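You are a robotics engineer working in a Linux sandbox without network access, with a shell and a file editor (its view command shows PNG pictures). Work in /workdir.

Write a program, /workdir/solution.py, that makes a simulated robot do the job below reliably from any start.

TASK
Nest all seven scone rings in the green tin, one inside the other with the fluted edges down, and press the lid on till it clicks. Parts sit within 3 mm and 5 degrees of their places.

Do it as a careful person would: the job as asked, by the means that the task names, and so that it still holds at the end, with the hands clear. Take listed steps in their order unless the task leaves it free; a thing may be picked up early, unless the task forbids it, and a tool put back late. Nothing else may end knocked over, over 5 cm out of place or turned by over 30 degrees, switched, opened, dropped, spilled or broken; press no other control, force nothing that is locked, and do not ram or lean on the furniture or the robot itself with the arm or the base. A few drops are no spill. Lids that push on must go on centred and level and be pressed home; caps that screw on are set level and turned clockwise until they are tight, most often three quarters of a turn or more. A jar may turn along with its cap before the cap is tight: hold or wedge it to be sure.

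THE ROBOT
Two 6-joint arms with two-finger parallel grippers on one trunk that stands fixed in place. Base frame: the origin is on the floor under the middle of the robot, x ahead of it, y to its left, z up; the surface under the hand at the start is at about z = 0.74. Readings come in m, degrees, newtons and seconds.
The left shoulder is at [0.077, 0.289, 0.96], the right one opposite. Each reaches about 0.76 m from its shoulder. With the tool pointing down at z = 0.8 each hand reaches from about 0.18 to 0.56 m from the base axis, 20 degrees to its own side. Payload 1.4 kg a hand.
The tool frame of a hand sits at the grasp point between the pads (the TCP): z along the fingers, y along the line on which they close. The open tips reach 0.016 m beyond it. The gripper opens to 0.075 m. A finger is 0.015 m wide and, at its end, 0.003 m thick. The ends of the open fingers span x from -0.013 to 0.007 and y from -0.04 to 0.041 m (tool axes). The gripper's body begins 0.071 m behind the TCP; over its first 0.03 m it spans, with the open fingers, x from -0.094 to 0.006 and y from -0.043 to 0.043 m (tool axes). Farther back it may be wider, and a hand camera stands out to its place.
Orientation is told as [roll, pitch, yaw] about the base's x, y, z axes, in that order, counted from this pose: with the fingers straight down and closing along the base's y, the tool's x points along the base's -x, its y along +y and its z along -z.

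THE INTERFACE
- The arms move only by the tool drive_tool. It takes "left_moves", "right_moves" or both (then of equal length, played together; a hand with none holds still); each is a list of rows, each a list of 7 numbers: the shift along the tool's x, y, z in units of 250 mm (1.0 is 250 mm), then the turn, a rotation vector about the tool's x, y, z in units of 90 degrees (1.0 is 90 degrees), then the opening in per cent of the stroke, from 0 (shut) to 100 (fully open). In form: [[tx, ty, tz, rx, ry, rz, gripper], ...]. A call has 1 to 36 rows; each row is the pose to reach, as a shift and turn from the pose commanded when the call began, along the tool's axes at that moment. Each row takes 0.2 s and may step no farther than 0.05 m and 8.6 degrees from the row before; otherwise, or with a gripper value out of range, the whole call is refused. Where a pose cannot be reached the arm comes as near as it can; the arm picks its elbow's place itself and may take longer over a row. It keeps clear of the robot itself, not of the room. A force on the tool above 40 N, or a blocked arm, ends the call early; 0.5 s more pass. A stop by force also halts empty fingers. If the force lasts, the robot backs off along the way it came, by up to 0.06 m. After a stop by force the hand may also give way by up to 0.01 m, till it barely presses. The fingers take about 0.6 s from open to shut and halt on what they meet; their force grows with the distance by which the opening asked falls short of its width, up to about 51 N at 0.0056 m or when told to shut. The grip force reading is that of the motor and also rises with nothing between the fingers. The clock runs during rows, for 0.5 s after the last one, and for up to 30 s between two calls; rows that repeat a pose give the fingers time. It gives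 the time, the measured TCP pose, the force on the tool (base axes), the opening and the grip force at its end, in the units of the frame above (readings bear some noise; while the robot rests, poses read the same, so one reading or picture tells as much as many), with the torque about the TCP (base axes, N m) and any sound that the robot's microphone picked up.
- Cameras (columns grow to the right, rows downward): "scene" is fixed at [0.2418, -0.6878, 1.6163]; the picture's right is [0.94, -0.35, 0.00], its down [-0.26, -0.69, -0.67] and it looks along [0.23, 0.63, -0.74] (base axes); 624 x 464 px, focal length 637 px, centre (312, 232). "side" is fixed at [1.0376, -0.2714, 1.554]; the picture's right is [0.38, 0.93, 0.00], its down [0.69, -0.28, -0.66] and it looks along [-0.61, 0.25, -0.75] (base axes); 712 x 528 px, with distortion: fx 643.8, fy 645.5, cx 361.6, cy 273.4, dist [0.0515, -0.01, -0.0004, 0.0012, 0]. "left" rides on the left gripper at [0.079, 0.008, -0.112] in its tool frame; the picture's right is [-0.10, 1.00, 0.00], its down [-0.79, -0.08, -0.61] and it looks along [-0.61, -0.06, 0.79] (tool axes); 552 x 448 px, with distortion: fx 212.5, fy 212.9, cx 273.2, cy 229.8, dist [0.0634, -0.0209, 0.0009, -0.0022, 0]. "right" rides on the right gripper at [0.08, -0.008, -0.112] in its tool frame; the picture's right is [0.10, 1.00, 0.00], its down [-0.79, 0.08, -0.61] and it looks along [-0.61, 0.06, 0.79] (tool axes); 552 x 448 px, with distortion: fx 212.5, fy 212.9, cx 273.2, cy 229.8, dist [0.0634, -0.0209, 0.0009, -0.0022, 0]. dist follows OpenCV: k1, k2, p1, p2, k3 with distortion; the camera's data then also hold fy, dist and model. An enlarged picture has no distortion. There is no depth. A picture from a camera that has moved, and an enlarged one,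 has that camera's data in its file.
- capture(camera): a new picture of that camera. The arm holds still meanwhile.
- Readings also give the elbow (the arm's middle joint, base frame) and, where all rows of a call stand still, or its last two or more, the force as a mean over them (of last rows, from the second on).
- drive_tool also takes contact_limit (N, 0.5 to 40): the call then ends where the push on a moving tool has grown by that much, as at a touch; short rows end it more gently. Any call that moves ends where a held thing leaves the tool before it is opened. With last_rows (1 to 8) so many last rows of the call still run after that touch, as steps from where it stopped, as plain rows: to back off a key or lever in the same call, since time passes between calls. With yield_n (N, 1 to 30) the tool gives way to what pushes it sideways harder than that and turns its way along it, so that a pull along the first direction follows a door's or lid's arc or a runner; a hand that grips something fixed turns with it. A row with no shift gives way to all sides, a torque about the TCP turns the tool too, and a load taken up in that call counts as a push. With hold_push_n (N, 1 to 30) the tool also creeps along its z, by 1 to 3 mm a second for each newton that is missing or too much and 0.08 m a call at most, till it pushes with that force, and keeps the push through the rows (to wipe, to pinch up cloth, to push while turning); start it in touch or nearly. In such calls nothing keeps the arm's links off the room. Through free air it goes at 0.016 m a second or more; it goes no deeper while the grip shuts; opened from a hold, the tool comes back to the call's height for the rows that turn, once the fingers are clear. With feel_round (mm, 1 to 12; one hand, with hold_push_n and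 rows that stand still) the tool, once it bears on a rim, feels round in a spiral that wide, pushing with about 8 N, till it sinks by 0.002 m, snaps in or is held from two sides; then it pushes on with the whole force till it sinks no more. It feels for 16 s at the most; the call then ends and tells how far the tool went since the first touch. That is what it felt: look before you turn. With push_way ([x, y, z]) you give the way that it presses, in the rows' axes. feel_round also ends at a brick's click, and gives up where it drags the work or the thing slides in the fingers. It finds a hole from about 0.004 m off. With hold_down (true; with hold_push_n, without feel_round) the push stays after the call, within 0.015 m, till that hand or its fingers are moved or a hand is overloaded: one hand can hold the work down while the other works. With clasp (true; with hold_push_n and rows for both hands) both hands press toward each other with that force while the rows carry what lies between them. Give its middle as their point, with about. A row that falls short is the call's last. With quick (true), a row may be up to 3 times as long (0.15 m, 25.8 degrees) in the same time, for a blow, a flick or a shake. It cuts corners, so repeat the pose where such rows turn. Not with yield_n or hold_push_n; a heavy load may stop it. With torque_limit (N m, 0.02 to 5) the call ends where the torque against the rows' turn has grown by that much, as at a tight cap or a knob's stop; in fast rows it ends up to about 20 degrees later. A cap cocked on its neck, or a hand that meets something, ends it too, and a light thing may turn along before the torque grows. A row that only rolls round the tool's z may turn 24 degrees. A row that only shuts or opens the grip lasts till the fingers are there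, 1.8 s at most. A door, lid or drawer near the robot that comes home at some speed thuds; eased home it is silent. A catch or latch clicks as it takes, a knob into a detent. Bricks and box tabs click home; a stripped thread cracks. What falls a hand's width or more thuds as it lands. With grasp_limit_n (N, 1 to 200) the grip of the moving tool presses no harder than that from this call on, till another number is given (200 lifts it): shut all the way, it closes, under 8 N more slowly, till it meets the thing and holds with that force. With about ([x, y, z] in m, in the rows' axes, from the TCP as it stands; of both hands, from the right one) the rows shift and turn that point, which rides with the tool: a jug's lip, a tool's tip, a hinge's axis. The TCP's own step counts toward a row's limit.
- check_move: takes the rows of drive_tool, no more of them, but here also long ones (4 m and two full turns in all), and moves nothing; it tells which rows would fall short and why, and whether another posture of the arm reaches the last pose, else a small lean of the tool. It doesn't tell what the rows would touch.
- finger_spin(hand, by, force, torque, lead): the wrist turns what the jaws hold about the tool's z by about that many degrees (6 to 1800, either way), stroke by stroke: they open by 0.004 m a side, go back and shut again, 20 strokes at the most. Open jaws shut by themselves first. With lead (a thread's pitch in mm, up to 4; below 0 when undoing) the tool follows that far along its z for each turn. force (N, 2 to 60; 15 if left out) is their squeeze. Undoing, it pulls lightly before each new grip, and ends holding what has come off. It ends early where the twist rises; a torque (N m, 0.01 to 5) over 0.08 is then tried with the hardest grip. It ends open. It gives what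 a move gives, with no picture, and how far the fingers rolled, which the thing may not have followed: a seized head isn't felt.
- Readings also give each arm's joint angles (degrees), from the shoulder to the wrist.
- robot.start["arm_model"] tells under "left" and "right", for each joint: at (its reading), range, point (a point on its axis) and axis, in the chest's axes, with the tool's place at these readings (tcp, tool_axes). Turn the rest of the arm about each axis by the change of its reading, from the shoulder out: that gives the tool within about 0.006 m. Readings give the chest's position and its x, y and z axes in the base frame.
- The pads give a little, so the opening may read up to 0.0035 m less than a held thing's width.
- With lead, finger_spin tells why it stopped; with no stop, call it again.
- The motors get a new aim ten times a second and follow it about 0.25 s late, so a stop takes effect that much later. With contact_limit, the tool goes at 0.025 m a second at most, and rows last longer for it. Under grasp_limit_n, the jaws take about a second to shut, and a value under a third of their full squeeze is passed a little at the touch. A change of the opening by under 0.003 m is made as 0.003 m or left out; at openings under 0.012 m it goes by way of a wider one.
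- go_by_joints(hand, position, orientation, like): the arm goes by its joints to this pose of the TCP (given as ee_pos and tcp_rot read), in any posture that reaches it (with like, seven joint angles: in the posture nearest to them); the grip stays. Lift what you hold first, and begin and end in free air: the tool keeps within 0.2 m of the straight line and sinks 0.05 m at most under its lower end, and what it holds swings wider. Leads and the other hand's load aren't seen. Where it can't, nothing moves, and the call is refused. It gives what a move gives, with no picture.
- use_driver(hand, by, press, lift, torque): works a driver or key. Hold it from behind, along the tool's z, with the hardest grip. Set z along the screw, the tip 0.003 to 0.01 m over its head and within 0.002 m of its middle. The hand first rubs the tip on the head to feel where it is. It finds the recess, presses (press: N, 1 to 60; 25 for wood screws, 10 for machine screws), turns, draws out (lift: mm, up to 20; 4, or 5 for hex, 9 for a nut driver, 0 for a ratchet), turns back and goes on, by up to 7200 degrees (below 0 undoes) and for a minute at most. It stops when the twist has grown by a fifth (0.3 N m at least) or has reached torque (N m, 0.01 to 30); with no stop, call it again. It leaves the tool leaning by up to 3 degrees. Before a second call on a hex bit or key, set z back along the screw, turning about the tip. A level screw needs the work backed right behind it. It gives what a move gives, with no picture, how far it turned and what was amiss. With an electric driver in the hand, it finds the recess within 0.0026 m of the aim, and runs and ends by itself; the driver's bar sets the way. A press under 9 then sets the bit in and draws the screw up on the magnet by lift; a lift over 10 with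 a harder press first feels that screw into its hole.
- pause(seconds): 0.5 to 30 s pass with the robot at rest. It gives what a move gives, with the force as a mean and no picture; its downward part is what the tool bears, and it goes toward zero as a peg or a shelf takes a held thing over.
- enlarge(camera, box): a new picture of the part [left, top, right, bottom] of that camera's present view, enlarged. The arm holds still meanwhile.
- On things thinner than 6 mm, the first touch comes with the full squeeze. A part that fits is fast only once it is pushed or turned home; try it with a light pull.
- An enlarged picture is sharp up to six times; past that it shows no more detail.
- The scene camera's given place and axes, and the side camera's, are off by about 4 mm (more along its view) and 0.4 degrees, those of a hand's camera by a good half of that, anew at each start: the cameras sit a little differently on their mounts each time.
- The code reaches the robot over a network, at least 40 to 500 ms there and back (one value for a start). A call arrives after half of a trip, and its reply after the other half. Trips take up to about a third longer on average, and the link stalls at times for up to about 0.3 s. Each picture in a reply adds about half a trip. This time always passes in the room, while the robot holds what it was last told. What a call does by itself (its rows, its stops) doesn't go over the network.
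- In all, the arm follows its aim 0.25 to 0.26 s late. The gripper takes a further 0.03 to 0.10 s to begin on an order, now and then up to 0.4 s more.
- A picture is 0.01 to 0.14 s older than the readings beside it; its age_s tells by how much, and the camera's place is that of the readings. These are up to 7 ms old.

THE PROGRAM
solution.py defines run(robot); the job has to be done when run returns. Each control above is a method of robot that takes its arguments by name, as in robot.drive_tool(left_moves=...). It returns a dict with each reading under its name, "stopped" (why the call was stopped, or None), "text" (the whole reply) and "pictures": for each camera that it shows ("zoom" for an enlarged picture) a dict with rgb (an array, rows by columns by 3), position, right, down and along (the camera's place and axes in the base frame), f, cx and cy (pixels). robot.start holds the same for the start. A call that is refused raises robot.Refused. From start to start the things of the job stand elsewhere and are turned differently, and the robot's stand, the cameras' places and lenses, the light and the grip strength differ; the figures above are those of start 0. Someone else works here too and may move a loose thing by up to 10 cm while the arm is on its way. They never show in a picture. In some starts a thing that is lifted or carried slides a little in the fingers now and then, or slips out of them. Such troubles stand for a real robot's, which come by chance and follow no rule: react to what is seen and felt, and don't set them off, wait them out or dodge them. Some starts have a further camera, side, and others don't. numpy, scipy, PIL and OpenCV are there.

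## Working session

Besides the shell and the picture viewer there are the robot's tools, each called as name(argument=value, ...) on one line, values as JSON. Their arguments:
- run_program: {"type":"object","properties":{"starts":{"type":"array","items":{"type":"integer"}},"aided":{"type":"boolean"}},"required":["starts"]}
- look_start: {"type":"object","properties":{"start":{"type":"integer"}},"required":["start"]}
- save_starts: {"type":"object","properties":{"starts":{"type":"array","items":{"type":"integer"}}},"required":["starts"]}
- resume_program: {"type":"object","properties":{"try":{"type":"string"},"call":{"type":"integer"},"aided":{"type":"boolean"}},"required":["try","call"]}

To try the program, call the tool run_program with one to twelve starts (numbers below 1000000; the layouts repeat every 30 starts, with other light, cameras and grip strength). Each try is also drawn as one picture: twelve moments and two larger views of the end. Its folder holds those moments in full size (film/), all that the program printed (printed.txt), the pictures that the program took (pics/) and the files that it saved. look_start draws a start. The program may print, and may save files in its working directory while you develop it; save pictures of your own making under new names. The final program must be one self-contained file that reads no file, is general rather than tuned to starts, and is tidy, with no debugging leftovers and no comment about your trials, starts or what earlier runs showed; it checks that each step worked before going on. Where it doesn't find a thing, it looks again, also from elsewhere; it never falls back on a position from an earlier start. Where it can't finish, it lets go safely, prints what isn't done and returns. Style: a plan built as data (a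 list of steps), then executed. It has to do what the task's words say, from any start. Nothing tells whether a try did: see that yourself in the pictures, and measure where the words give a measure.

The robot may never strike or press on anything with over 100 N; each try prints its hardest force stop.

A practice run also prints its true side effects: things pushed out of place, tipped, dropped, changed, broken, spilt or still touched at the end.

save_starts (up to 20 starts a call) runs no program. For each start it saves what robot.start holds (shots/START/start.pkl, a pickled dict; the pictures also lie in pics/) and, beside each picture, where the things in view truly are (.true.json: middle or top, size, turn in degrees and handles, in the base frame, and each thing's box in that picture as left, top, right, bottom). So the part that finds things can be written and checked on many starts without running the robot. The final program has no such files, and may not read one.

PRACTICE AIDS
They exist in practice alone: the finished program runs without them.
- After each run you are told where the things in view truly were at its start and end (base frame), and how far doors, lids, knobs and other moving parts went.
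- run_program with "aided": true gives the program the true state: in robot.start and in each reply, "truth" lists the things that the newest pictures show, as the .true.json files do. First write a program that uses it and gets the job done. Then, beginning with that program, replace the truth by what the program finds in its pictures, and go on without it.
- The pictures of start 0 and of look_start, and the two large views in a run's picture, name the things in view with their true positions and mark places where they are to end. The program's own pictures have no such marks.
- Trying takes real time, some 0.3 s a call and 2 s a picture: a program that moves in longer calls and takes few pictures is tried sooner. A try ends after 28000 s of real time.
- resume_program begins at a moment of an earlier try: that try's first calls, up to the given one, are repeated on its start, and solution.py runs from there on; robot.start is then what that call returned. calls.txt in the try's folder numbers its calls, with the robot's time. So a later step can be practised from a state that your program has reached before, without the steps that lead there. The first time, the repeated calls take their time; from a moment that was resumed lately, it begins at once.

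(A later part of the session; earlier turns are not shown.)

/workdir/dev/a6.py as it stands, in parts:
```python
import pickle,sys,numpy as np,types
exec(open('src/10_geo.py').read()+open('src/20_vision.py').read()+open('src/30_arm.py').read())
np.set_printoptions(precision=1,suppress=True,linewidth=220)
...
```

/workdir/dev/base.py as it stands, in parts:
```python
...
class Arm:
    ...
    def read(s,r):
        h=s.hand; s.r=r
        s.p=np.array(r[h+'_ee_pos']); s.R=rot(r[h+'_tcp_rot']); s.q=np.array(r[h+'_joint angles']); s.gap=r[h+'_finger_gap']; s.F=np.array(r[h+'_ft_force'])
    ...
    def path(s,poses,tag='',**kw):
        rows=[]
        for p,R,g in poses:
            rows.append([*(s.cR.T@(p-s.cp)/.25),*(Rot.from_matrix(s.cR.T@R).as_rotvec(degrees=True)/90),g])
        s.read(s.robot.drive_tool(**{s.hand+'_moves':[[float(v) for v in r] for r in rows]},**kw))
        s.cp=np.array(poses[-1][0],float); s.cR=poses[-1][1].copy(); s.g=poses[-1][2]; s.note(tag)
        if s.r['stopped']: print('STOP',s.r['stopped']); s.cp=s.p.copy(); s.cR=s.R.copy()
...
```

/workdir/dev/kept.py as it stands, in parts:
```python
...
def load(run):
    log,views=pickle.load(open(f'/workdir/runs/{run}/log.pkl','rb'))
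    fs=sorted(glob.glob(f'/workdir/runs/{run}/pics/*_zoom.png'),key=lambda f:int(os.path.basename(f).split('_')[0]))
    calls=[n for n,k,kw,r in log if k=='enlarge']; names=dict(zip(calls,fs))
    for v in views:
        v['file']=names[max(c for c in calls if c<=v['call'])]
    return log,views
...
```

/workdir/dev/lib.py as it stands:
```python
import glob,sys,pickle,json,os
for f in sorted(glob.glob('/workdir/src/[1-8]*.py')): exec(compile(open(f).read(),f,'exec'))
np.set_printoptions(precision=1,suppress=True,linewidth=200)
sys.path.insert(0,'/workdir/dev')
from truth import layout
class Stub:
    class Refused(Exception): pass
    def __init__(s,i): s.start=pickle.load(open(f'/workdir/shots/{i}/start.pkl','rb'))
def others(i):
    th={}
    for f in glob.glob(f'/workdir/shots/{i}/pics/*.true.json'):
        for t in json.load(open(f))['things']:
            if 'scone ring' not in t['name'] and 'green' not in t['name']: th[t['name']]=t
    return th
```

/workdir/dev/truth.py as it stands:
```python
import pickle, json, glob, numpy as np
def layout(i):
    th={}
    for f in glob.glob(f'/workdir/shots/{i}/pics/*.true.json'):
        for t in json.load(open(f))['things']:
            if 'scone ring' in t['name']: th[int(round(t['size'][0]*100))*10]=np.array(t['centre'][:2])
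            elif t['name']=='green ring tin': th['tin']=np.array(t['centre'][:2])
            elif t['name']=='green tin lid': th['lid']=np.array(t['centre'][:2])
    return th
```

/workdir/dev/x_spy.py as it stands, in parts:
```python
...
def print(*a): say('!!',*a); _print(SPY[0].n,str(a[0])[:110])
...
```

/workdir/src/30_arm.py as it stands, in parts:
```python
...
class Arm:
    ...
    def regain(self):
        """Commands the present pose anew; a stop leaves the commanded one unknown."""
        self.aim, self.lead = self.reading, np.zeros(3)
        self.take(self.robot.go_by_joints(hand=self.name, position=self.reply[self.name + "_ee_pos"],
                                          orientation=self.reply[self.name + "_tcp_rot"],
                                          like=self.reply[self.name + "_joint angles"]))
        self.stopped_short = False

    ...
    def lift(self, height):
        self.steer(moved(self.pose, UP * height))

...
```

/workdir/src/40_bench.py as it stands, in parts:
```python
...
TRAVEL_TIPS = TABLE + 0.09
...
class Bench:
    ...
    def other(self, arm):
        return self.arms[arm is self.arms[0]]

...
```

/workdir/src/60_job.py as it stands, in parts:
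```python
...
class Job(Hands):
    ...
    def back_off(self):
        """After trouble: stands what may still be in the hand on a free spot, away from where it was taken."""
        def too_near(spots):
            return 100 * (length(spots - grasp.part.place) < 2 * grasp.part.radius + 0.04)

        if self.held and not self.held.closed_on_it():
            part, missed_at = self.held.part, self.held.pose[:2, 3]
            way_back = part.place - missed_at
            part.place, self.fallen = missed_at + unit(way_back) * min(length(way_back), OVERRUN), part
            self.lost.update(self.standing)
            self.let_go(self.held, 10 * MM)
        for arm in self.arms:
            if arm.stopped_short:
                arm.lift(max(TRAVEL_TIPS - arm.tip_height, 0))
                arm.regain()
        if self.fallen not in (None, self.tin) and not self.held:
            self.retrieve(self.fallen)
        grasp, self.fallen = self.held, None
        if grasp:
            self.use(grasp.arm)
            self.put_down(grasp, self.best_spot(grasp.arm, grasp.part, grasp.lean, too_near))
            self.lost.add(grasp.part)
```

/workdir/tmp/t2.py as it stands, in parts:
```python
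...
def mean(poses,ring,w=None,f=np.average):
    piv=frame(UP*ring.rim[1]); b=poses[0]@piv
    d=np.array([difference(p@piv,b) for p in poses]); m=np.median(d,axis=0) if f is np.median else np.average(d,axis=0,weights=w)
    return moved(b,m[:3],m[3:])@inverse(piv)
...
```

```bash
cd /workdir; python3 - <<'EOF'
import pickle,numpy as np,glob
np.set_printoptions(precision=1,suppress=True,linewidth=200)
exec(open('/workdir/dev/lib.py').read())
log,views=pickle.load(open('/workdir/runs/045_start194/log.pkl','rb'))
for n,k,kw,r in log:
    if 572<=n<=584: print(n,k,list(kw),np.array(r.get('right_ee_pos',[0]*3))*1000,r.get('right_tcp_rot'),r.get('stopped'))
S=pickle.load(open('/workdir/runs/045_start194/steers.pkl','rb'))
for a in('left','right'):
  for lo,hi in((0,575),(575,9999)):
    m=[s['miss'] for s in S if s['arm']==a and lo<s['call']<hi and not s['push']]
    if m: print(a,lo,len(m),np.mean(m,0))
# all runs with real stops
import os
for d in sorted(glob.glob('/workdir/runs/0[34]*')):
    if not os.path.exists(d+'/steers.pkl'): continue
    t=open(d+'/trace.txt').read().split('\n'); st=[l for l in t if 'stopped short' in l and 'held thing left' in l]
    if not st: continue
    c=int(st[0].split()[0]); arm='left' if 'the left arm' in st[0] else 'right'; oth='right' if arm=='left' else 'left'
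    S=pickle.load(open(d+'/steers.pkl','rb'))
    f=lambda a,lo,hi:[s['miss'] for s in S if s['arm']==a and lo<s['call']<hi and not s['push']]
    b,a=f(oth,0,c),f(oth,c,99999)
    print(os.path.basename(d),c,arm,'other before',len(b),np.mean(b,0) if b else '','after',len(a),np.mean(a,0) if a else '')
EOF
```

```text
572 drive_tool ['left_moves'] [ 241.7 -399.7  957.4] [3.0, -2.7, -31.8] None
573 enlarge ['camera', 'box'] [0 0 0] None None
574 drive_tool ['left_moves'] [ 241.7 -399.7  957.4] [3.0, -2.7, -31.8] None
575 drive_tool ['left_moves'] [ 241.9 -400.   957.2] [2.9, -2.7, -31.7] stopped in row 9 (left hand): the held thing left the tool; the commanded pose is now the measured one
576 drive_tool ['left_moves'] [ 241.9 -399.9  957.3] [3.0, -2.7, -31.7] None
577 drive_tool ['left_moves'] [ 241.9 -399.9  957.3] [3.0, -2.7, -31.8] None
578 drive_tool ['left_moves'] [ 241.9 -399.9  957.3] [3.0, -2.7, -31.8] None
579 go_by_joints ['hand', 'position', 'orientation', 'like'] [ 241.9 -399.9  957.3] [3.0, -2.7, -31.8] None
580 drive_tool ['left_moves'] [ 241.9 -399.9  957.3] [3.0, -2.7, -31.8] None
581 enlarge ['camera', 'box'] [0 0 0] None None
582 drive_tool ['left_moves'] [ 241.9 -399.9  957.3] [3.0, -2.7, -31.8] None
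583 enlarge ['camera', 'box'] [0 0 0] None None
584 drive_tool ['left_moves'] [ 241.9 -399.9  957.3] [3.0, -2.7, -31.8] None
left 0 32 [-0.6  0.  -0.1]
left 575 20 [-0.6  0.  -0.3]
right 0 119 [-0.5  0.  -0.5]
right 575 46 [-3.   3.9 -3.8]
031_start118 451 left other before 9 [-0.4 -0.  -0.1] after 0 
031_start145 290 left other before 49 [-0.3  0.1 -0.2] after 55 [-0.2 -0.9 -1.4]
031_start158 558 left other before 0  after 0 
033_start158 358 left other before 0  after 0 
034_start169 263 left other before 54 [-0.3 -0.1 -0.4] after 117 [-0.9  0.2 -1.9]
036_start171 592 left other before 0  after 0 
036_start172 81 left other before 0  after 20 [ 0.3 -0.8 -1.4]
037_start151 106 left other before 9 [-0.8 -0.1 -0.6] after 0 
040_start195 143 right other before 0  after 140 [-0.   0.4 -0. ]
043_start205 246 left other before 31 [-0.2 -0.  -0.4] after 69 [ 0.6  0.  -0.5]
044_start195 716 left other before 70 [-0.1 -0.2 -0.1] after 0 
045_start194 575 left other before 119 [-0.5  0.  -0.5] after 46 [-3.   3.9 -3.8]
```

```bash
cd /workdir; python3 - <<'EOF'
def sub(f,a,b):
    s=open(f).read(); assert s.count(a)==1,(f,a,s.count(a)); open(f,'w').write(s.replace(a,b))
sub('src/60_job.py','''        for arm in self.arms:
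            if arm.stopped_short:
                arm.lift(max(TRAVEL_TIPS - arm.tip_height, 0))
                arm.regain()
''','''        for arm in self.arms:
            if arm.stopped_short:
                arm.lift(max(TRAVEL_TIPS - arm.tip_height, 0))
                self.other(arm).regain()
                arm.regain()
''')
sub('src/30_arm.py','''"""Commands the present pose anew; a stop leaves the commanded one unknown."""''','''"""Commands the present pose anew; a stop of either arm leaves the commanded one unknown."""''')
EOF
./mk.sh dev/x_spy.py
grep -h "stopped short" runs/0[34]*/trace.txt | sed 's/^ *[0-9]* //' | sed 's/row [0-9]*/row N/' | cut -c1-200 | sort | uniq -c | sort -rn | head -30
```

```text
     15 !! Could not back off: the left arm stopped short (out of reach).
      6 !! Could not press the lid on: the left arm stopped short (stopped in row N (left hand): the held thing left the tool; the commanded pose is now the measured one).
      5 !! Could not nest the 60 mm ring: the right arm stopped short (out of reach).
      3 !! Could not nest the 60 mm ring: the left arm stopped short (stopped in row N (left hand): the held thing left the tool; the commanded pose is now the measured one).
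      3 !! Could not nest the 60 mm ring: the left arm stopped short (out of reach).
      2 !! Could not press the lid on: the right arm stopped short (stopped in row N (right hand): the force on the tool passed its limit at 40 N (the readings are from after the stop); the commanded pose is 
      2 !! Could not back off: the right arm stopped short (out of reach).
      1 !! Could not stand the tin within easy reach: the right arm stopped short (stopped in row N (right hand): the held thing left the tool; the commanded pose is now the measured one).
      1 !! Could not stand the tin within easy reach: the left arm stopped short (stopped in row N (left hand): the held thing left the tool; the commanded pose is now the measured one).
      1 !! Could not press the lid on: the left arm stopped short (stopped in row N (left hand): the force on the tool passed its limit at 40 N (the readings are from after the stop); the commanded pose is no
      1 !! Could not nest the 90 mm ring: the left arm stopped short (stopped in row N (left hand): the force on the tool passed its limit at 40 N (the readings are from after the stop); the commanded pose is
      1 !! Could not nest the 90 mm ring: the left arm stopped short (stopped in row N (left hand): the arm was blocked; the commanded pose is now the measured one).
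      1 !! Could not nest the 90 mm ring: the left arm stopped short (out of reach).
      1 !! Could not nest the 80 mm ring: the left arm stopped short (stopped in row N (left hand): the held thing left the tool; the commanded pose is now the measured one).
      1 !! Could not nest the 80 mm ring: the left arm stopped short (stopped in row N (left hand): the arm was blocked; the commanded pose is now the measured one).
      1 !! Could not nest the 70 mm ring: the right arm stopped short (out of reach).
      1 !! Could not drop the lid: the left arm stopped short (stopped in row N (left hand): the held thing left the tool; the commanded pose is now the measured one).
      1 !! Could not back off: the left arm stopped short (stopped in row N (left hand): the held thing left the tool; the commanded pose is now the measured one).
      1 !! Could not back off: the left arm stopped short (stopped in row N (left hand): the arm was blocked (forearm on something outside); the commanded pose is now the measured one).
```

```bash
cd /workdir; python3 - <<'EOF'
def sub(f,a,b):
    s=open(f).read(); assert s.count(a)==1,(f,a,s.count(a)); open(f,'w').write(s.replace(a,b))
sub('src/60_job.py','''                self.other(arm).regain()
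                arm.regain()
''','''                arm.regain()
                self.other(arm).regain()
''')
EOF
./mk.sh dev/x_spy.py; cat > tmp/afterstop.py <<'EOF'
import pickle,numpy as np,glob,os,sys
np.set_printoptions(precision=1,suppress=True,linewidth=200)
for d in sorted(glob.glob('/workdir/runs/'+sys.argv[1])):
    if not os.path.exists(d+'/steers.pkl'): continue
    t=open(d+'/trace.txt').read().split('\n'); st=[l for l in t if 'stopped short' in l]
    if not st: print(os.path.basename(d),'no stop'); continue
    c=int(st[0].split()[0]); S=pickle.load(open(d+'/steers.pkl','rb'))
    f=lambda a,lo,hi:[s['miss'] for s in S if s['arm']==a and lo<s['call']<hi and not s['push']]
    print(os.path.basename(d),st[0][:90])
    for a in('left','right'):
        b,e=f(a,0,c),f(a,c,99999); print('   ',a,'before',len(b),np.mean(b,0) if b else '','after',len(e),np.mean(e,0) if e else '')
EOF
```

```text
(no output)
```

run_program(starts=[169,145,172,205,194,195], aided=true)

```text
start 169: the program ran to its end; ended at 646 s after 557 calls; force stops 0; side effects: none; picture: runs/046_start169/film.png
truly, at the start (base frame, m): green ring tin middle [0.367, -0.121, 0.76], turned -168.0 degrees; fluted scone ring middle [0.371, 0.012, 0.756], turned 105.0 degrees; fluted scone ring middle [0.479, -0.06, 0.756], turned 4.0 degrees; fluted scone ring middle [0.371, -0.24, 0.756], turned -134.0 degrees; fluted scone ring middle [0.592, 0.047, 0.756], turned -48.0 degrees; fluted scone ring middle [0.575, -0.192, 0.756], turned -156.0 degrees; fluted scone ring middle [0.457, 0.108, 0.756], turned 117.0 degrees; fluted scone ring middle [0.651, -0.347, 0.756], turned 100.0 degrees; green tin lid middle [0.61, 0.293, 0.757], turned 95.0 degrees
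truly, at the end (base frame, m): green ring tin middle [0.367, -0.121, 0.76], turned -168.0 degrees; fluted scone ring middle [0.366, -0.122, 0.76], turned 90.0 degrees; fluted scone ring middle [0.367, -0.122, 0.76], turned 5.0 degrees; fluted scone ring middle [0.367, -0.122, 0.76], turned -99.0 degrees; fluted scone ring middle [0.367, -0.122, 0.76], turned -68.0 degrees; fluted scone ring middle [0.367, -0.121, 0.76], turned -134.0 degrees; fluted scone ring middle [0.367, -0.121, 0.76], turned 101.0 degrees; fluted scone ring middle [0.368, -0.122, 0.76], turned 138.0 degrees; green tin lid middle [0.367, -0.121, 0.788], turned 52.0 degrees; spare oven door middle [0.497, -0.623, 0.78], turned -90.0 degrees; black pivot nut middle [0.421, -0.732, 0.797], turned -90.0 degrees; brass keeper nut middle [0.389, -0.782, 0.8], turned -90.0 degrees
240 Could not nest the 60 mm ring: the left arm stopped short (stopped in row 8 (left hand): the held thing left t
338 Could not nest the 50 mm ring: the 50 mm ring is no longer where it was.
557 All seven rings are nested in the tin and the lid has clicked on.

start 145: the program ran to its end; ended at 788 s after 563 calls; force stops 0; side effects: none; picture: runs/046_start145/film.png
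truly, at the start (base frame, m): green ring tin middle [0.458, -0.015, 0.76], turned 128.0 degrees; fluted scone ring middle [0.499, -0.136, 0.756], turned -105.0 degrees; fluted scone ring middle [0.608, 0.026, 0.756], turned -61.0 degrees; fluted scone ring middle [0.496, -0.313, 0.756], turned -11.0 degrees; fluted scone ring middle [0.412, 0.119, 0.756], turned 74.0 degrees; fluted scone ring middle [0.609, -0.153, 0.756], turned 34.0 degrees; fluted scone ring middle [0.529, 0.151, 0.756], turned -157.0 degrees; fluted scone ring middle [0.336, -0.234, 0.756], turned 45.0 degrees; green tin lid middle [0.615, 0.331, 0.757], turned 37.0 degrees; spare oven door middle [0.497, -0.573, 0.78], turned -90.0 degrees; black pivot nut middle [0.421, -0.682, 0.797], turned -90.0 degrees; brass keeper nut middle [0.389, -0.732, 0.8], turned -90.0 degrees; latch keeper middle [0.421, -0.732, 0.784], turned -90.0 degrees; brass keeper nut middle [0.453, -0.732, 0.8], turned -90.0 degrees; new latch middle [0.421, -0.738, 0.799], turned -90.0 degrees
truly, at the end (base frame, m): green ring tin middle [0.385, -0.014, 0.76], turned 134.0 degrees; fluted scone ring middle [0.384, -0.016, 0.76], turned -84.0 degrees; fluted scone ring middle [0.383, -0.017, 0.76], turned -80.0 degrees; fluted scone ring middle [0.385, -0.015, 0.76], turned 32.0 degrees; fluted scone ring middle [0.384, -0.016, 0.76], turned 58.0 degrees; fluted scone ring middle [0.384, -0.016, 0.76], turned 65.0 degrees; fluted scone ring middle [0.384, -0.014, 0.76], turned 149.0 degrees; fluted scone ring middle [0.384, -0.014, 0.76], turned 78.0 degrees; green tin lid middle [0.385, -0.014, 0.788], turned -11.0 degrees; black pivot nut middle [0.421, -0.682, 0.797], turned -90.0 degrees; spare oven door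 middle [0.497, -0.573, 0.78], turned -90.0 degrees; brass keeper nut middle [0.389, -0.732, 0.8], turned -90.0 degrees; latch keeper middle [0.421, -0.732, 0.784], turned -90.0 degrees; brass keeper nut middle [0.453, -0.732, 0.8], turned -90.0 degrees; new latch middle [0.421, -0.738, 0.799], turned -90.0 degrees
138 Could not nest the 80 mm ring: the 80 mm ring is no longer where it was.
563 All seven rings are nested in the tin and the lid has clicked on.

start 172: the program ran to its end; ended at 895 s after 556 calls; force stops 0; side effects: none; picture: runs/046_start172/film.png
truly, at the start (base frame, m): green ring tin middle [0.509, 0.192, 0.76], turned -112.0 degrees; fluted scone ring middle [0.413, -0.061, 0.756], turned -34.0 degrees; fluted scone ring middle [0.327, -0.179, 0.756], turned 146.0 degrees; fluted scone ring middle [0.482, -0.137, 0.756], turned 84.0 degrees; fluted scone ring middle [0.296, -0.027, 0.756], turned 159.0 degrees; fluted scone ring middle [0.514, 0.003, 0.756], turned 63.0 degrees; fluted scone ring middle [0.312, 0.21, 0.756], turned 165.0 degrees; fluted scone ring middle [0.562, -0.246, 0.756], turned -2.0 degrees; green tin lid middle [0.5, 0.391, 0.757], turned -66.0 degrees; black pivot nut middle [0.421, -0.632, 0.797], turned -90.0 degrees; spare oven door middle [0.497, -0.523, 0.78], turned -90.0 degrees; brass keeper nut middle [0.389, -0.682, 0.8], turned -90.0 degrees; latch keeper middle [0.421, -0.682, 0.784], turned -90.0 degrees; brass keeper nut middle [0.453, -0.682, 0.8], turned -90.0 degrees; new latch middle [0.421, -0.688, 0.799], turned -90.0 degrees
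truly, at the end (base frame, m): green ring tin middle [0.497, 0.209, 0.76], turned -111.0 degrees; fluted scone ring middle [0.497, 0.208, 0.76], turned 1.0 degrees; fluted scone ring middle [0.497, 0.209, 0.76], turned -166.0 degrees; fluted scone ring middle [0.497, 0.209, 0.76], turned 123.0 degrees; fluted scone ring middle [0.498, 0.208, 0.76], turned -158.0 degrees; fluted scone ring middle [0.497, 0.208, 0.76], turned 83.0 degrees; fluted scone ring middle [0.497, 0.208, 0.76], turned 171.0 degrees; fluted scone ring middle [0.497, 0.208, 0.76], turned 65.0 degrees; green tin lid middle [0.497, 0.209, 0.788], turned -90.0 degrees; black pivot nut middle [0.421, -0.632, 0.797], turned -90.0 degrees; spare oven door middle [0.497, -0.523, 0.78], turned -90.0 degrees; brass keeper nut middle [0.389, -0.682, 0.8], turned -90.0 degrees; latch keeper middle [0.421, -0.682, 0.784], turned -90.0 degrees; new latch middle [0.421, -0.688, 0.799], turned -90.0 degrees; brass keeper nut middle [0.453, -0.682, 0.8], turned -90.0 degrees
556 All seven rings are nested in the tin and the lid has clicked on.

start 205: the program ran to its end; ended at 629 s after 528 calls; force stops 0; side effects: none; picture: runs/046_start205/film.png
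truly, at the start (base frame, m): green ring tin middle [0.458, -0.015, 0.76], turned 128.0 degrees; fluted scone ring middle [0.499, -0.136, 0.756], turned -105.0 degrees; fluted scone ring middle [0.608, 0.027, 0.756], turned -61.0 degrees; fluted scone ring middle [0.496, -0.312, 0.756], turned -11.0 degrees; fluted scone ring middle [0.412, 0.119, 0.756], turned 75.0 degrees; fluted scone ring middle [0.609, -0.153, 0.756], turned 34.0 degrees; fluted scone ring middle [0.529, 0.151, 0.756], turned -157.0 degrees; fluted scone ring middle [0.336, -0.234, 0.756], turned 45.0 degrees; green tin lid middle [0.615, 0.331, 0.757], turned 37.0 degrees; black pivot nut middle [0.421, -0.682, 0.797], turned -90.0 degrees; spare oven door middle [0.497, -0.573, 0.78], turned -90.0 degrees; brass keeper nut middle [0.389, -0.732, 0.8], turned -90.0 degrees; latch keeper middle [0.421, -0.732, 0.784], turned -90.0 degrees; brass keeper nut middle [0.453, -0.732, 0.8], turned -90.0 degrees; new latch middle [0.421, -0.737, 0.799], turned -90.0 degrees
truly, at the end (base frame, m): green ring tin middle [0.39, -0.006, 0.76], turned 134.0 degrees; fluted scone ring middle [0.389, -0.006, 0.76], turned -84.0 degrees; fluted scone ring middle [0.389, -0.006, 0.76], turned -78.0 degrees; fluted scone ring middle [0.389, -0.006, 0.76], turned 32.0 degrees; fluted scone ring middle [0.389, -0.005, 0.76], turned 59.0 degrees; fluted scone ring middle [0.39, -0.006, 0.76], turned 86.0 degrees; fluted scone ring middle [0.389, -0.005, 0.76], turned 176.0 degrees; fluted scone ring middle [0.389, -0.005, 0.76], turned 77.0 degrees; green tin lid middle [0.39, -0.006, 0.788], turned -9.0 degrees; black pivot nut middle [0.421, -0.682, 0.797], turned -90.0 degrees; spare oven door middle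 [0.497, -0.573, 0.78], turned -90.0 degrees; brass keeper nut middle [0.389, -0.732, 0.8], turned -90.0 degrees; latch keeper middle [0.421, -0.732, 0.784], turned -90.0 degrees; brass keeper nut middle [0.453, -0.732, 0.8], turned -90.0 degrees; new latch middle [0.421, -0.737, 0.799], turned -90.0 degrees
214 Could not nest the 70 mm ring: the 70 mm ring is no longer where it was.
528 All seven rings are nested in the tin and the lid has clicked on.

start 194: the program ran to its end; ended at 569 s after 513 calls; force stops 0; side effects: none; picture: runs/046_start194/film.png
truly, at the start (base frame, m): green ring tin middle [0.577, -0.123, 0.76], turned 19.0 degrees; fluted scone ring middle [0.431, -0.156, 0.756], turned 60.0 degrees; fluted scone ring middle [0.486, -0.002, 0.756], turned -67.0 degrees; fluted scone ring middle [0.317, -0.052, 0.756], turned -79.0 degrees; fluted scone ring middle [0.352, 0.033, 0.756], turned -24.0 degrees; fluted scone ring middle [0.527, -0.265, 0.756], turned -55.0 degrees; fluted scone ring middle [0.369, 0.234, 0.756], turned 155.0 degrees; fluted scone ring middle [0.324, -0.28, 0.756], turned -93.0 degrees; green tin lid middle [0.653, 0.226, 0.757], turned -90.0 degrees
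truly, at the end (base frame, m): green ring tin middle [0.42, -0.065, 0.76], turned 34.0 degrees; fluted scone ring middle [0.421, -0.065, 0.76], turned 73.0 degrees; fluted scone ring middle [0.42, -0.066, 0.76], turned -69.0 degrees; fluted scone ring middle [0.421, -0.065, 0.76], turned -93.0 degrees; fluted scone ring middle [0.42, -0.065, 0.76], turned -41.0 degrees; fluted scone ring middle [0.421, -0.064, 0.76], turned -38.0 degrees; fluted scone ring middle [0.421, -0.065, 0.76], turned 112.0 degrees; fluted scone ring middle [0.421, -0.065, 0.76], turned -61.0 degrees; green tin lid middle [0.42, -0.065, 0.788], turned -123.0 degrees; spare oven door middle [0.497, -0.623, 0.78], turned -90.0 degrees; black pivot nut middle [0.421, -0.732, 0.797], turned -90.0 degrees; brass keeper nut middle [0.389, -0.782, 0.8], turned -90.0 degrees
513 All seven rings are nested in the tin and the lid has clicked on.

start 195: the program ran to its end; ended at 677 s after 562 calls; force stops 0; side effects: none; picture: runs/046_start195/film.png
truly, at the start (base frame, m): green ring tin middle [0.495, -0.06, 0.76], turned -173.0 degrees; fluted scone ring middle [0.322, -0.025, 0.756], turned -63.0 degrees; fluted scone ring middle [0.517, 0.061, 0.756], turned 11.0 degrees; fluted scone ring middle [0.383, -0.303, 0.756], turned 15.0 degrees; fluted scone ring middle [0.429, 0.167, 0.756], turned -126.0 degrees; fluted scone ring middle [0.602, 0.064, 0.756], turned 160.0 degrees; fluted scone ring middle [0.324, 0.097, 0.756], turned 6.0 degrees; fluted scone ring middle [0.563, -0.195, 0.756], turned -14.0 degrees; green tin lid middle [0.6, 0.216, 0.757], turned -94.0 degrees
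truly, at the end (base frame, m): green ring tin middle [0.394, 0.009, 0.76], turned -158.0 degrees; fluted scone ring middle [0.394, 0.009, 0.76], turned -73.0 degrees; fluted scone ring middle [0.394, 0.008, 0.76], turned -2.0 degrees; fluted scone ring middle [0.394, 0.009, 0.76], turned 57.0 degrees; fluted scone ring middle [0.394, 0.008, 0.76], turned -147.0 degrees; fluted scone ring middle [0.395, 0.009, 0.76], turned 158.0 degrees; fluted scone ring middle [0.394, 0.008, 0.76], turned 2.0 degrees; fluted scone ring middle [0.393, 0.009, 0.76], turned 16.0 degrees; green tin lid middle [0.394, 0.009, 0.788], turned -126.0 degrees; black pivot nut middle [0.421, -0.682, 0.797], turned -90.0 degrees; spare oven door middle [0.497, -0.573, 0.78], turned -90.0 degrees; brass keeper nut middle [0.389, -0.732, 0.8], turned -90.0 degrees; latch keeper middle [0.421, -0.732, 0.784], turned -90.0 degrees; brass keeper nut middle [0.453, -0.732, 0.8], turned -90.0 degrees; new latch middle [0.421, -0.738, 0.799], turned -90.0 degrees
562 All seven rings are nested in the tin and the lid has clicked on.
```

```bash
cd /workdir; python3 tmp/afterstop.py '046*'; grep -n "seated\|nudged" runs/046_start145/trace.txt | cut -c1-260; tail -42 runs/046_start145/trace.txt | cut -c1-220; cat dev/snap2.py
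```

```text
046_start145 no stop
046_start169 240 !! Could not nest the 60 mm ring: the left arm stopped short (stopped in row 8 (left h
    left before 4 [ 0.2 -0.3  0.7] after 20 [-0.4  0.  -0.4]
    right before 49 [-0.4 -0.1 -0.4] after 69 [-0.4 -0.  -0.4]
046_start172 no stop
046_start194 no stop
046_start195 no stop
046_start205 no stop
73:134 seated 90 True 90:[0.7 0.7]/[1. 1.]
78:141 seated 80 False 90:[0.5 0.4]/[1. 1.]
115:203 seated 80 True 90:[0.6 0.2]/[1. 1.] 80:[-0.1  0.9]/[0. 1.]
144:249 seated 70 True 90:[0.5 0.4]/[1. 1.] 80:[-0.4  0.8]/[0. 1.] 70:[ 0.  -1.2]/[ 0. -1.]
176:299 seated 60 True 90:[0.6 0.3]/[1. 1.] 80:[-0.1  0.8]/[0. 1.] 70:[ 0.1 -1.1]/[ 0. -1.] 60:[ 2.  -0.3]/[2. 0.]
179:302   nudged 60 True 90:[0.5 0.4]/[1. 1.] 80:[-0.2  0.9]/[0. 1.] 70:[ 0.  -1.1]/[ 0. -1.] 60:[ 1.8 -0.3]/[2. 0.]
182:304   nudged 60 True 90:[0.5 0.4]/[1. 1.] 80:[-0.4  0.8]/[0. 1.] 70:[-0.  -1.2]/[ 0. -1.] 60:[ 1.7 -0.5]/[2. 0.]
185:306   nudged 60 True 90:[0.5 0.3]/[1. 1.] 80:[-0.3  0.8]/[0. 1.] 70:[-0.  -1.3]/[ 0. -1.] 60:[ 1.7 -0.6]/[2. 0.]
188:308   nudged 60 True 90:[0.5 0.3]/[1. 1.] 80:[-0.4  0.7]/[0. 1.] 70:[-0.  -1.3]/[ 0. -1.] 60:[ 1.7 -0.7]/[2. 0.]
191:310   nudged 60 True 90:[0.4 0.3]/[1. 1.] 80:[-0.4  0.7]/[0. 1.] 70:[-0.1 -1.3]/[ 0. -1.] 60:[ 1.7 -0.7]/[2. 0.]
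194:312   nudged 60 True 90:[0.4 0.3]/[1. 1.] 80:[-0.4  0.7]/[0. 1.] 70:[-0.  -1.3]/[ 0. -1.] 60:[ 1.1 -0.7]/[1. 0.]
197:314   nudged 60 True 90:[0.4 0.3]/[1. 1.] 80:[-0.4  0.7]/[0. 1.] 70:[-0.  -1.3]/[ 0. -1.] 60:[ 0.2 -0.7]/[0. 0.]
200:316   nudged 60 True 90:[0.5 0.3]/[1. 1.] 80:[-0.4  0.8]/[0. 1.] 70:[-0.  -1.3]/[ 0. -1.] 60:[ 0.2 -0.5]/[0. 0.]
230:360 seated 50 True 90:[0.5 0.4]/[1. 1.] 80:[-0.3  0.8]/[0. 1.] 70:[ 0.  -1.2]/[ 0. -1.] 60:[ 0.3 -0.4]/[0. 0.] 50:[ 1.1 -0.2]/[1. 0.]
264:424 seated 40 True 90:[0.6 0.3]/[1. 1.] 80:[-0.1  0.8]/[0. 1.] 70:[ 0.2 -1.1]/[ 0. -1.] 60:[ 0.5 -0.4]/[0. 0.] 50:[ 1.2 -0.2]/[1. 0.] 40:[ 1.3 -0.2]/[2. 0.]
267:427   nudged 40 True 90:[0.5 0.4]/[1. 1.] 80:[-0.2  0.9]/[0. 1.] 70:[ 0.  -1.1]/[ 0. -1.] 60:[ 0.3 -0.4]/[0. 0.] 50:[ 1.1 -0.2]/[1. 0.] 40:[ 1.4 -0.3]/[2. 0.]
270:429   nudged 40 True 90:[0.5 0.4]/[1. 1.] 80:[-0.3  0.8]/[0. 1.] 70:[-0.  -1.2]/[ 0. -1.] 60:[ 0.3 -0.5]/[0. 0.] 50:[ 1.  -0.3]/[1. 0.] 40:[ 1.3 -0.5]/[2. 0.]
273:431   nudged 40 True 90:[0.5 0.4]/[1. 1.] 80:[-0.3  0.8]/[0. 1.] 70:[-0.1 -1.2]/[ 0. -1.] 60:[ 0.3 -0.4]/[0. 0.] 50:[ 1.  -0.4]/[1. 0.] 40:[ 1.2 -0.5]/[2. 0.]
276:433   nudged 40 True 90:[0.5 0.4]/[1. 1.] 80:[-0.4  0.8]/[0. 1.] 70:[-0.1 -1.2]/[ 0. -1.] 60:[ 0.2 -0.5]/[0. 0.] 50:[ 1.  -0.4]/[1. 0.] 40:[ 1.2 -0.5]/[2. 0.]
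279:435   nudged 40 True 90:[0.5 0.3]/[1. 1.] 80:[-0.3  0.8]/[0. 1.] 70:[-0.  -1.2]/[ 0. -1.] 60:[ 0.3 -0.5]/[0. 0.] 50:[ 1.1 -0.4]/[1. 0.] 40:[ 1.2 -0.6]/[2. 0.]
282:437   nudged 40 True 90:[0.5 0.3]/[1. 1.] 80:[-0.4  0.8]/[0. 1.] 70:[-0.  -1.2]/[ 0. -1.] 60:[ 0.3 -0.5]/[0. 0.] 50:[ 1.  -0.3]/[1. 0.] 40:[ 1.2 -0.5]/[2. 0.]
285:439   nudged 40 True 90:[0.4 0.3]/[1. 1.] 80:[-0.4  0.7]/[0. 1.] 70:[-0.  -1.3]/[ 0. -1.] 60:[ 0.3 -0.6]/[0. 0.] 50:[ 1.  -0.5]/[1. 0.] 40:[ 1.2 -0.6]/[2. 0.]
288:441   nudged 40 True 90:[0.5 0.3]/[1. 1.] 80:[-0.3  0.7]/[0. 1.] 70:[-0.  -1.3]/[ 0. -1.] 60:[ 0.3 -0.6]/[0. 0.] 50:[ 1.  -0.4]/[1. 0.] 40:[ 0.9 -0.7]/[1. 0.]
291:443   nudged 40 True 90:[0.5 0.3]/[1. 1.] 80:[-0.3  0.7]/[0. 1.] 70:[-0.  -1.2]/[ 0. -1.] 60:[ 0.3 -0.6]/[0. 0.] 50:[ 1.1 -0.4]/[1. 0.] 40:[ 0.9 -0.7]/[1. 0.]
294:445   nudged 40 True 90:[0.5 0.3]/[1. 1.] 80:[-0.4  0.8]/[0. 1.] 70:[-0.1 -1.3]/[ 0. -1.] 60:[ 0.2 -0.6]/[0. 0.] 50:[ 1.  -0.4]/[1. 0.] 40:[ 0.7 -0.8]/[1. 0.]
297:447   nudged 40 True 90:[0.5 0.3]/[1. 1.] 80:[-0.3  0.8]/[0. 1.] 70:[-0.  -1.2]/[ 0. -1.] 60:[ 0.3 -0.5]/[0. 0.] 50:[ 1.1 -0.4]/[1. 0.] 40:[ 0.3 -0.9]/[ 1. -1.]
332:498 seated 30 True 90:[0.5 0.4]/[1. 1.] 80:[-0.3  0.9]/[0. 1.] 70:[ 0.  -1.1]/[ 0. -1.] 60:[ 0.2 -0.4]/[0. 0.] 50:[ 1.1 -0.2]/[1. 0.] 40:[-0.8 -1.4]/[ 0. -1.] 30:[-3.  -2.1]/[-3. -2.]
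335:501   nudged 30 True 90:[0.5 0.4]/[1. 1.] 80:[-0.3  0.9]/[0. 1.] 70:[ 0.  -1.1]/[ 0. -1.] 60:[ 0.3 -0.4]/[0. 0.] 50:[ 1.1 -0.3]/[1. 0.] 40:[-0.8 -1.4]/[ 0. -1.] 30:[-3.  -2.1]/[-3. -2.]
338:503   nudged 30 True 90:[0.5 0.3]/[1. 1.] 80:[-0.3  0.8]/[0. 1.] 70:[ 0.  -1.3]/[ 0. -1.] 60:[ 0.3 -0.5]/[0. 0.] 50:[ 1.  -0.4]/[1. 0.] 40:[-0.8 -1.6]/[ 0. -1.] 30:[-3.2 -2.5]/[-3. -2.]
341:505   nudged 30 True 90:[0.5 0.3]/[1. 1.] 80:[-0.3  0.7]/[0. 1.] 70:[-0.  -1.3]/[ 0. -1.] 60:[ 0.3 -0.7]/[0. 0.] 50:[ 1.1 -0.5]/[1. 0.] 40:[-0.9 -1.7]/[ 0. -1.] 30:[-3.2 -2.6]/[-3. -2.]
344:507   nudged 30 True 90:[0.5 0.3]/[1. 1.] 80:[-0.4  0.7]/[0. 1.] 70:[-0.1 -1.2]/[ 0. -1.] 60:[ 0.2 -0.6]/[0. 0.] 50:[ 1.  -0.4]/[1. 0.] 40:[-0.9 -1.6]/[ 0. -1.] 30:[-3.2 -2.6]/[-3. -2.]
347:509   nudged 30 True 90:[0.5 0.3]/[1. 1.] 80:[-0.4  0.8]/[0. 1.] 70:[-0.1 -1.2]/[ 0. -1.] 60:[ 0.3 -0.5]/[0. 0.] 50:[ 1.  -0.4]/[1. 0.] 40:[-0.9 -1.6]/[ 0. -1.] 30:[-3.2 -2.5]/[-3. -2.]
350:511   nudged 30 True 90:[0.5 0.4]/[1. 1.] 80:[-0.3  0.8]/[0. 1.] 70:[-0.1 -1.2]/[ 0. -1.] 60:[ 0.3 -0.5]/[0. 0.] 50:[ 1.  -0.3]/[1. 0.] 40:[-0.9 -1.6]/[ 0. -1.] 30:[-3.2 -2.6]/[-3. -2.]
353:513   nudged 30 True 90:[0.5 0.4]/[1. 1.] 80:[-0.4  0.8]/[0. 1.] 70:[-0.  -1.2]/[ 0. -1.] 60:[ 0.2 -0.6]/[0. 0.] 50:[ 1.  -0.4]/[1. 0.] 40:[-0.8 -1.5]/[ 0. -1.] 30:[-1.4 -1.6]/[-1. -1.]
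356:515   nudged 30 True 90:[0.5 0.3]/[1. 1.] 80:[-0.4  0.8]/[0. 1.] 70:[-0.1 -1.2]/[ 0. -1.] 60:[ 0.3 -0.5]/[0. 0.] 50:[ 1.  -0.4]/[1. 0.] 40:[-0.8 -1.5]/[ 0. -1.] 30:[ 0.1 -0.5]/[0. 0.]
359:517   nudged 30 True 90:[0.5 0.3]/[1. 1.] 80:[-0.3  0.9]/[0. 1.] 70:[ 0.  -1.2]/[ 0. -1.] 60:[ 0.3 -0.5]/[0. 0.] 50:[ 1.1 -0.3]/[1. 0.] 40:[-0.8 -1.5]/[ 0. -1.] 30:[ 0.1 -0.4]/[0. 0.]
509   sight spot_tin tin sup 0.39 d [ 1.  -0.5  3.3] z 3.3 tilt [0.2 0.1] vs true [-4.2  1.8]
509   tin sup 0.39 90(0.79) 80(0.80) 70(0.80) 60(0.81) 50(0.79) 40(0.76) 30(0.76)
509   nudged 30 True 90:[0.5 0.3]/[1. 1.] 80:[-0.4  0.8]/[0. 1.] 70:[-0.1 -1.2]/[ 0. -1.] 60:[ 0.3 -0.5]/[0. 0.] 50:[ 1.  -0.4]/[1. 0.] 40:[-0.9 -1.6]/[ 0. -1.] 30:[-3.2 -2.5]/[-3. -2.]
511   sight spot_tin tin sup 0.40 d [ 0.7 -0.4  3.3] z 3.3 tilt [0.3 0.1] vs true [-4.4  1.9]
511   tin sup 0.39 90(0.78) 80(0.80) 70(0.80) 60(0.81) 50(0.79) 40(0.75) 30(0.74)
511   nudged 30 True 90:[0.5 0.4]/[1. 1.] 80:[-0.3  0.8]/[0. 1.] 70:[-0.1 -1.2]/[ 0. -1.] 60:[ 0.3 -0.5]/[0. 0.] 50:[ 1.  -0.3]/[1. 0.] 40:[-0.9 -1.6]/[ 0. -1.] 30:[-3.2 -2.6]/[-3. -2.]
513   sight spot_tin tin sup 0.39 d [ 0.7 -0.3  3.4] z 3.4 tilt [0.2 0.1] vs true [-4.5  2. ]
513   tin sup 0.39 90(0.78) 80(0.79) 70(0.80) 60(0.80) 50(0.79) 40(0.79) 30(0.77)
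513   nudged 30 True 90:[0.5 0.4]/[1. 1.] 80:[-0.4  0.8]/[0. 1.] 70:[-0.  -1.2]/[ 0. -1.] 60:[ 0.2 -0.6]/[0. 0.] 50:[ 1.  -0.4]/[1. 0.] 40:[-0.8 -1.5]/[ 0. -1.] 30:[-1.4 -1.6]/[-1. -1.]
515   sight spot_tin tin sup 0.40 d [0.7 0.4 3.6] z 3.6 tilt [0.3 0. ] vs true [-4.5  2.7]
515   tin sup 0.40 90(0.78) 80(0.80) 70(0.80) 60(0.80) 50(0.79) 40(0.79) 30(0.79)
515   nudged 30 True 90:[0.5 0.3]/[1. 1.] 80:[-0.4  0.8]/[0. 1.] 70:[-0.1 -1.2]/[ 0. -1.] 60:[ 0.3 -0.5]/[0. 0.] 50:[ 1.  -0.4]/[1. 0.] 40:[-0.8 -1.5]/[ 0. -1.] 30:[ 0.1 -0.5]/[0. 0.]
517   sight spot_tin tin sup 0.38 d [ 0.4 -0.2  3.7] z 3.7 tilt [0.3 0.1] vs true [-4.8  2.1]
517   tin sup 0.38 90(0.77) 80(0.78) 70(0.78) 60(0.79) 50(0.78) 40(0.79) 30(0.75)
517   nudged 30 True 90:[0.5 0.3]/[1. 1.] 80:[-0.3  0.9]/[0. 1.] 70:[ 0.  -1.2]/[ 0. -1.] 60:[ 0.3 -0.5]/[0. 0.] 50:[ 1.1 -0.3]/[1. 0.] 40:[-0.8 -1.5]/[ 0. -1.] 30:[ 0.1 -0.4]/[0. 0.]
517 NUDGED 30 [ 0.1 -0.4] [0. 0.]
522   sight follow lid sup 0.38 d [1.2 1.9 1.9] z 1.9 tilt [ 0.4 -0.4] vs true [-2.9  1.6]
524   sight follow lid sup 0.41 d [ 0.2 -0.6  0.2] z 2.1 tilt [ 0.3 -0.3] vs true [-2.7  1. ]
526   sight follow lid sup 0.40 d [-0.2 -1.3 -0.1] z 1.9 tilt [ 0.4 -0.4] vs true [-2.9 -0.3]
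528   sight follow lid sup 0.39 d [ 0.3 -0.7  0. ] z 1.9 tilt [ 0.3 -0.4] vs true [-2.5 -1. ]
530   sight follow lid sup 0.39 d [-0.   0.2 -0.1] z 1.9 tilt [ 0.3 -0.4] vs true [-2.6 -0.8]
532   sight follow lid sup 0.37 d [0.4 0.2 1.1] z 2.9 tilt [ 0.2 -0.5] vs true [-2.2 -0.6]
534   sight follow lid sup 0.39 d [-0.4  0.3 -1.1] z 1.9 tilt [ 0.3 -0.4] vs true [-2.5 -0.3]
537 picked lid left lean 22 gap 22.3 grip_height 19.0 tilt [0.7 0. ]
539 post right True [ 231.  -148.3  928.4] tin [378.8 -12.7]
540   sight spot_tin tin sup 0.46 d [ 3.6  1.  -0.2] z -0.2 tilt [ 0.2 -0.1] vs true [-1.5  3.3]
540   tin sup 0.46 z 0.3 mid [-0.7 -4.6 99.9] err [-0.  -1.   0.4] tilt [-1.4  0.3] 3 F [ 0.8 -0.4  0.2]
541   sight spot_tin tin sup 0.38 d [-0.2 -7.4 -5.8] z -5.8 tilt [ 0.7 -0.1] vs true [-1.8 -3.9]
542     cross right tin 0.37 held 0.39 by [ 0.9 -0.1 -0.7] err [ 0.9 -1.1 -0.3]
544   tin sup 0.55 z 0.7 mid [-2.6  0.2 64.9] err [ 0.2  0.2 -0.6] tilt [-0.3 -0.1] 1 F [ 0.1 -0.4 -0.2]
545     cross right tin 0.41 held 0.36 by [-0.  0.  0.] err [ 0.2  0.2 -0.6]
547   tin sup 0.56 z 2.0 mid [-0.4 -0.8 48.8] err [ 0.9 -0.8 -0.7] tilt [0.2 0.1] 0 F [ 1.4 -0.7  0.4]
548     cross right tin 0.41 held 0.32 by [-0.2  0.   0.2] err [ 0.7 -0.8 -0.5]
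550   tin sup 0.57 z 2.3 mid [ 0.2 -0.  43.3] err [ 0.2  0.  -1.2] tilt [-0.6  0.1] 1 F [ 0.7 -1.1  0.3]
551     cross right tin 0.46 held 0.26 by [-0.2  0.   0.2] err [-0.1  0.1 -1. ]
553   press 5 miss [ 0.  -0.5  0.1] [-0.2  0.4  0.3] F [6.4 0.5 3.5] None
554   press 10 miss [-0.8 -0.  -1.1] [-0.2  0.6  0.4] F [2.  0.3 9.7] None
555   press 15 miss [-1.9 -0.1 -1.9] [-0.2  0.9  0.3] F [-0.9 -0.6 12.6] None
556   press 20 miss [-3.5 -1.5 -3.1] [-0.2  1.7  0.2] F [-4.2  1.2 18.2] None
557   press 25 miss [-6.5  0.8 -6.1] [-0.2  1.5  0.4] F [ 2.5 -0.5 22.3] snap
561   sight shut lid sup 0.58 d [ 1.1 -0.3 -0.9] z 32.9 tilt [ 0.3 -0.1] vs true [-2.5  2.4]
563 !! All seven rings are nested in the tin and the lid has clicked on.
import pickle,glob,sys,numpy as np
np.set_printoptions(precision=1,suppress=True,linewidth=220,sign=' ')
A=[]; K=range(30,100,10)
def things(truth):
    return {(int(round(max(t['size'][:2])*100))*10 if 'scone' in t['name'] else t['name']):np.array(t['centre']) for t in truth}
for run in sorted(sum([glob.glob(f'runs/{a}*') for a in sys.argv[1].split(',')],[])):
    try: log,views=pickle.load(open(run+'/log.pkl','rb')); st=pickle.load(open(run+'/steers.pkl','rb'))
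    except Exception: continue
    snap=[n for n,k,kw,r in log if 'snap' in str(r.get('heard'))]
    if not snap: continue
    n=snap[-1]; b=[v for v in views if v['call']<n and v.get('held')=='lid'][-1]; Z=b['Z']
    after=[things(r['truth']) for m,k,kw,r in log if m>n and k=='enlarge']
    if not after or not all(k in after[-1] and k in b['truth'] for k in K): continue
    a=after[-1]; tin=(a['green ring tin']-b['truth']['tin']['centre'])@Z*1000; rings=np.mean([a[k]-b['truth'][k]['centre'] for k in K],0)@Z*1000
    rel=np.array([a[k]-a['green ring tin'] for k in K])*1000; S=[s for s in st if b['call']<s['call']<=n]
    A.append([*tin[:2],*rings[:2],*(tin-rings)[:2],*b['err'][:2],*S[0]['miss'][:2],np.hypot(rel[:,0],rel[:,1]).max()])
    if np.hypot(*(tin-rings)[:2])>1.3: print(run[5:8],run[-3:],'tin',tin[:2],'rings',rings[:2],'err',b['err'][:2],'miss0',S[0]['miss'][:2],'max %.1f'%A[-1][-1])
A=np.array(A); np.set_printoptions(precision=2); print(len(A),'tin, rings, tin-rings, err, miss0'); print('mean',A.mean(0)); print('sd  ',A.std(0)); print(np.sort(A[:,-1]).round(1))
for ax in (0,1):
    X=np.c_[A[:,6+ax],A[:,8+ax],np.ones(len(A))]; c=np.linalg.lstsq(X,A[:,4+ax],rcond=None)[0]; print(ax,c,(A[:,4+ax]-X@c).std())
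```

```bash
cd /workdir; python3 dev/snap2.py 03,04 2>&1 | tail -40
```

```text
031 109 tin [ 1.7 -1. ] rings [ 0.3 -0.7] err [-1.6  0.6] miss0 [-0.  -0.4] max 1.4
031 154 tin [-2.2  0.3] rings [-0.9 -0.1] err [ 0.   0.1] miss0 [-0.5  0.5] max 2.2
031 158 tin [-0.1 -1. ] rings [-0.9  0.1] err [-0.   0.5] miss0 [ 0.3 -0. ] max 2.2
035 160 tin [ 0.1  4.2] rings [ 0.  0.] err [ 0.3  0.1] miss0 [ 0.7 -0.8] max 428.0
039 192 tin [ 2.  -0.3] rings [ 0.8  0.6] err [-1.6 -0.2] miss0 [ 0.5 -0.5] max 1.4
040 187 tin [-0.1  1.4] rings [ 0.1  0.1] err [-0.6 -0.2] miss0 [-0.3 -0.1] max 2.0
045 183 tin [ 1.3  0.4] rings [-0.3  0.1] err [-1.5 -0.4] miss0 [-0.1  0.1] max 2.2
046 145 tin [ 0.   1.4] rings [ 0.1 -0.5] err [-0.1  0.1] miss0 [ 0.8  0.4] max 3.6
76 tin, rings, tin-rings, err, miss0
mean [-0.13  0.06 -0.22  0.01  0.09  0.05 -0.26 -0.01 -0.   -0.07 16.75]
sd   [  1.01   0.79   0.9    0.39   0.55   0.7    0.51   0.41   0.47   0.46  74.93]
[   1.     1.     1.     1.     1.     1.     1.     1.     1.     1.     1.     1.     1.     1.4    1.4    1.4    1.4    1.4    1.4    1.4    1.4    1.4    1.4    1.4    1.4    1.4    1.4    1.4    1.4    1.4    1.4
    1.4    1.4    1.4    1.4    1.4    1.4    1.4    1.4    1.4    1.4    1.4    1.4    1.4    1.4    1.4    1.4    1.4    1.4    1.4    1.4    1.4    1.4    1.4    2.     2.     2.     2.     2.     2.     2.     2.2
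    2.2    2.2    2.2    2.2    2.2    2.2    2.2    2.2    2.2    3.6    8.2  336.8  388.9  428. ]
0 [-0.66  0.42 -0.08] 0.4188893965650745
1 [-0.26 -0.01  0.05] 0.687953043650025
```

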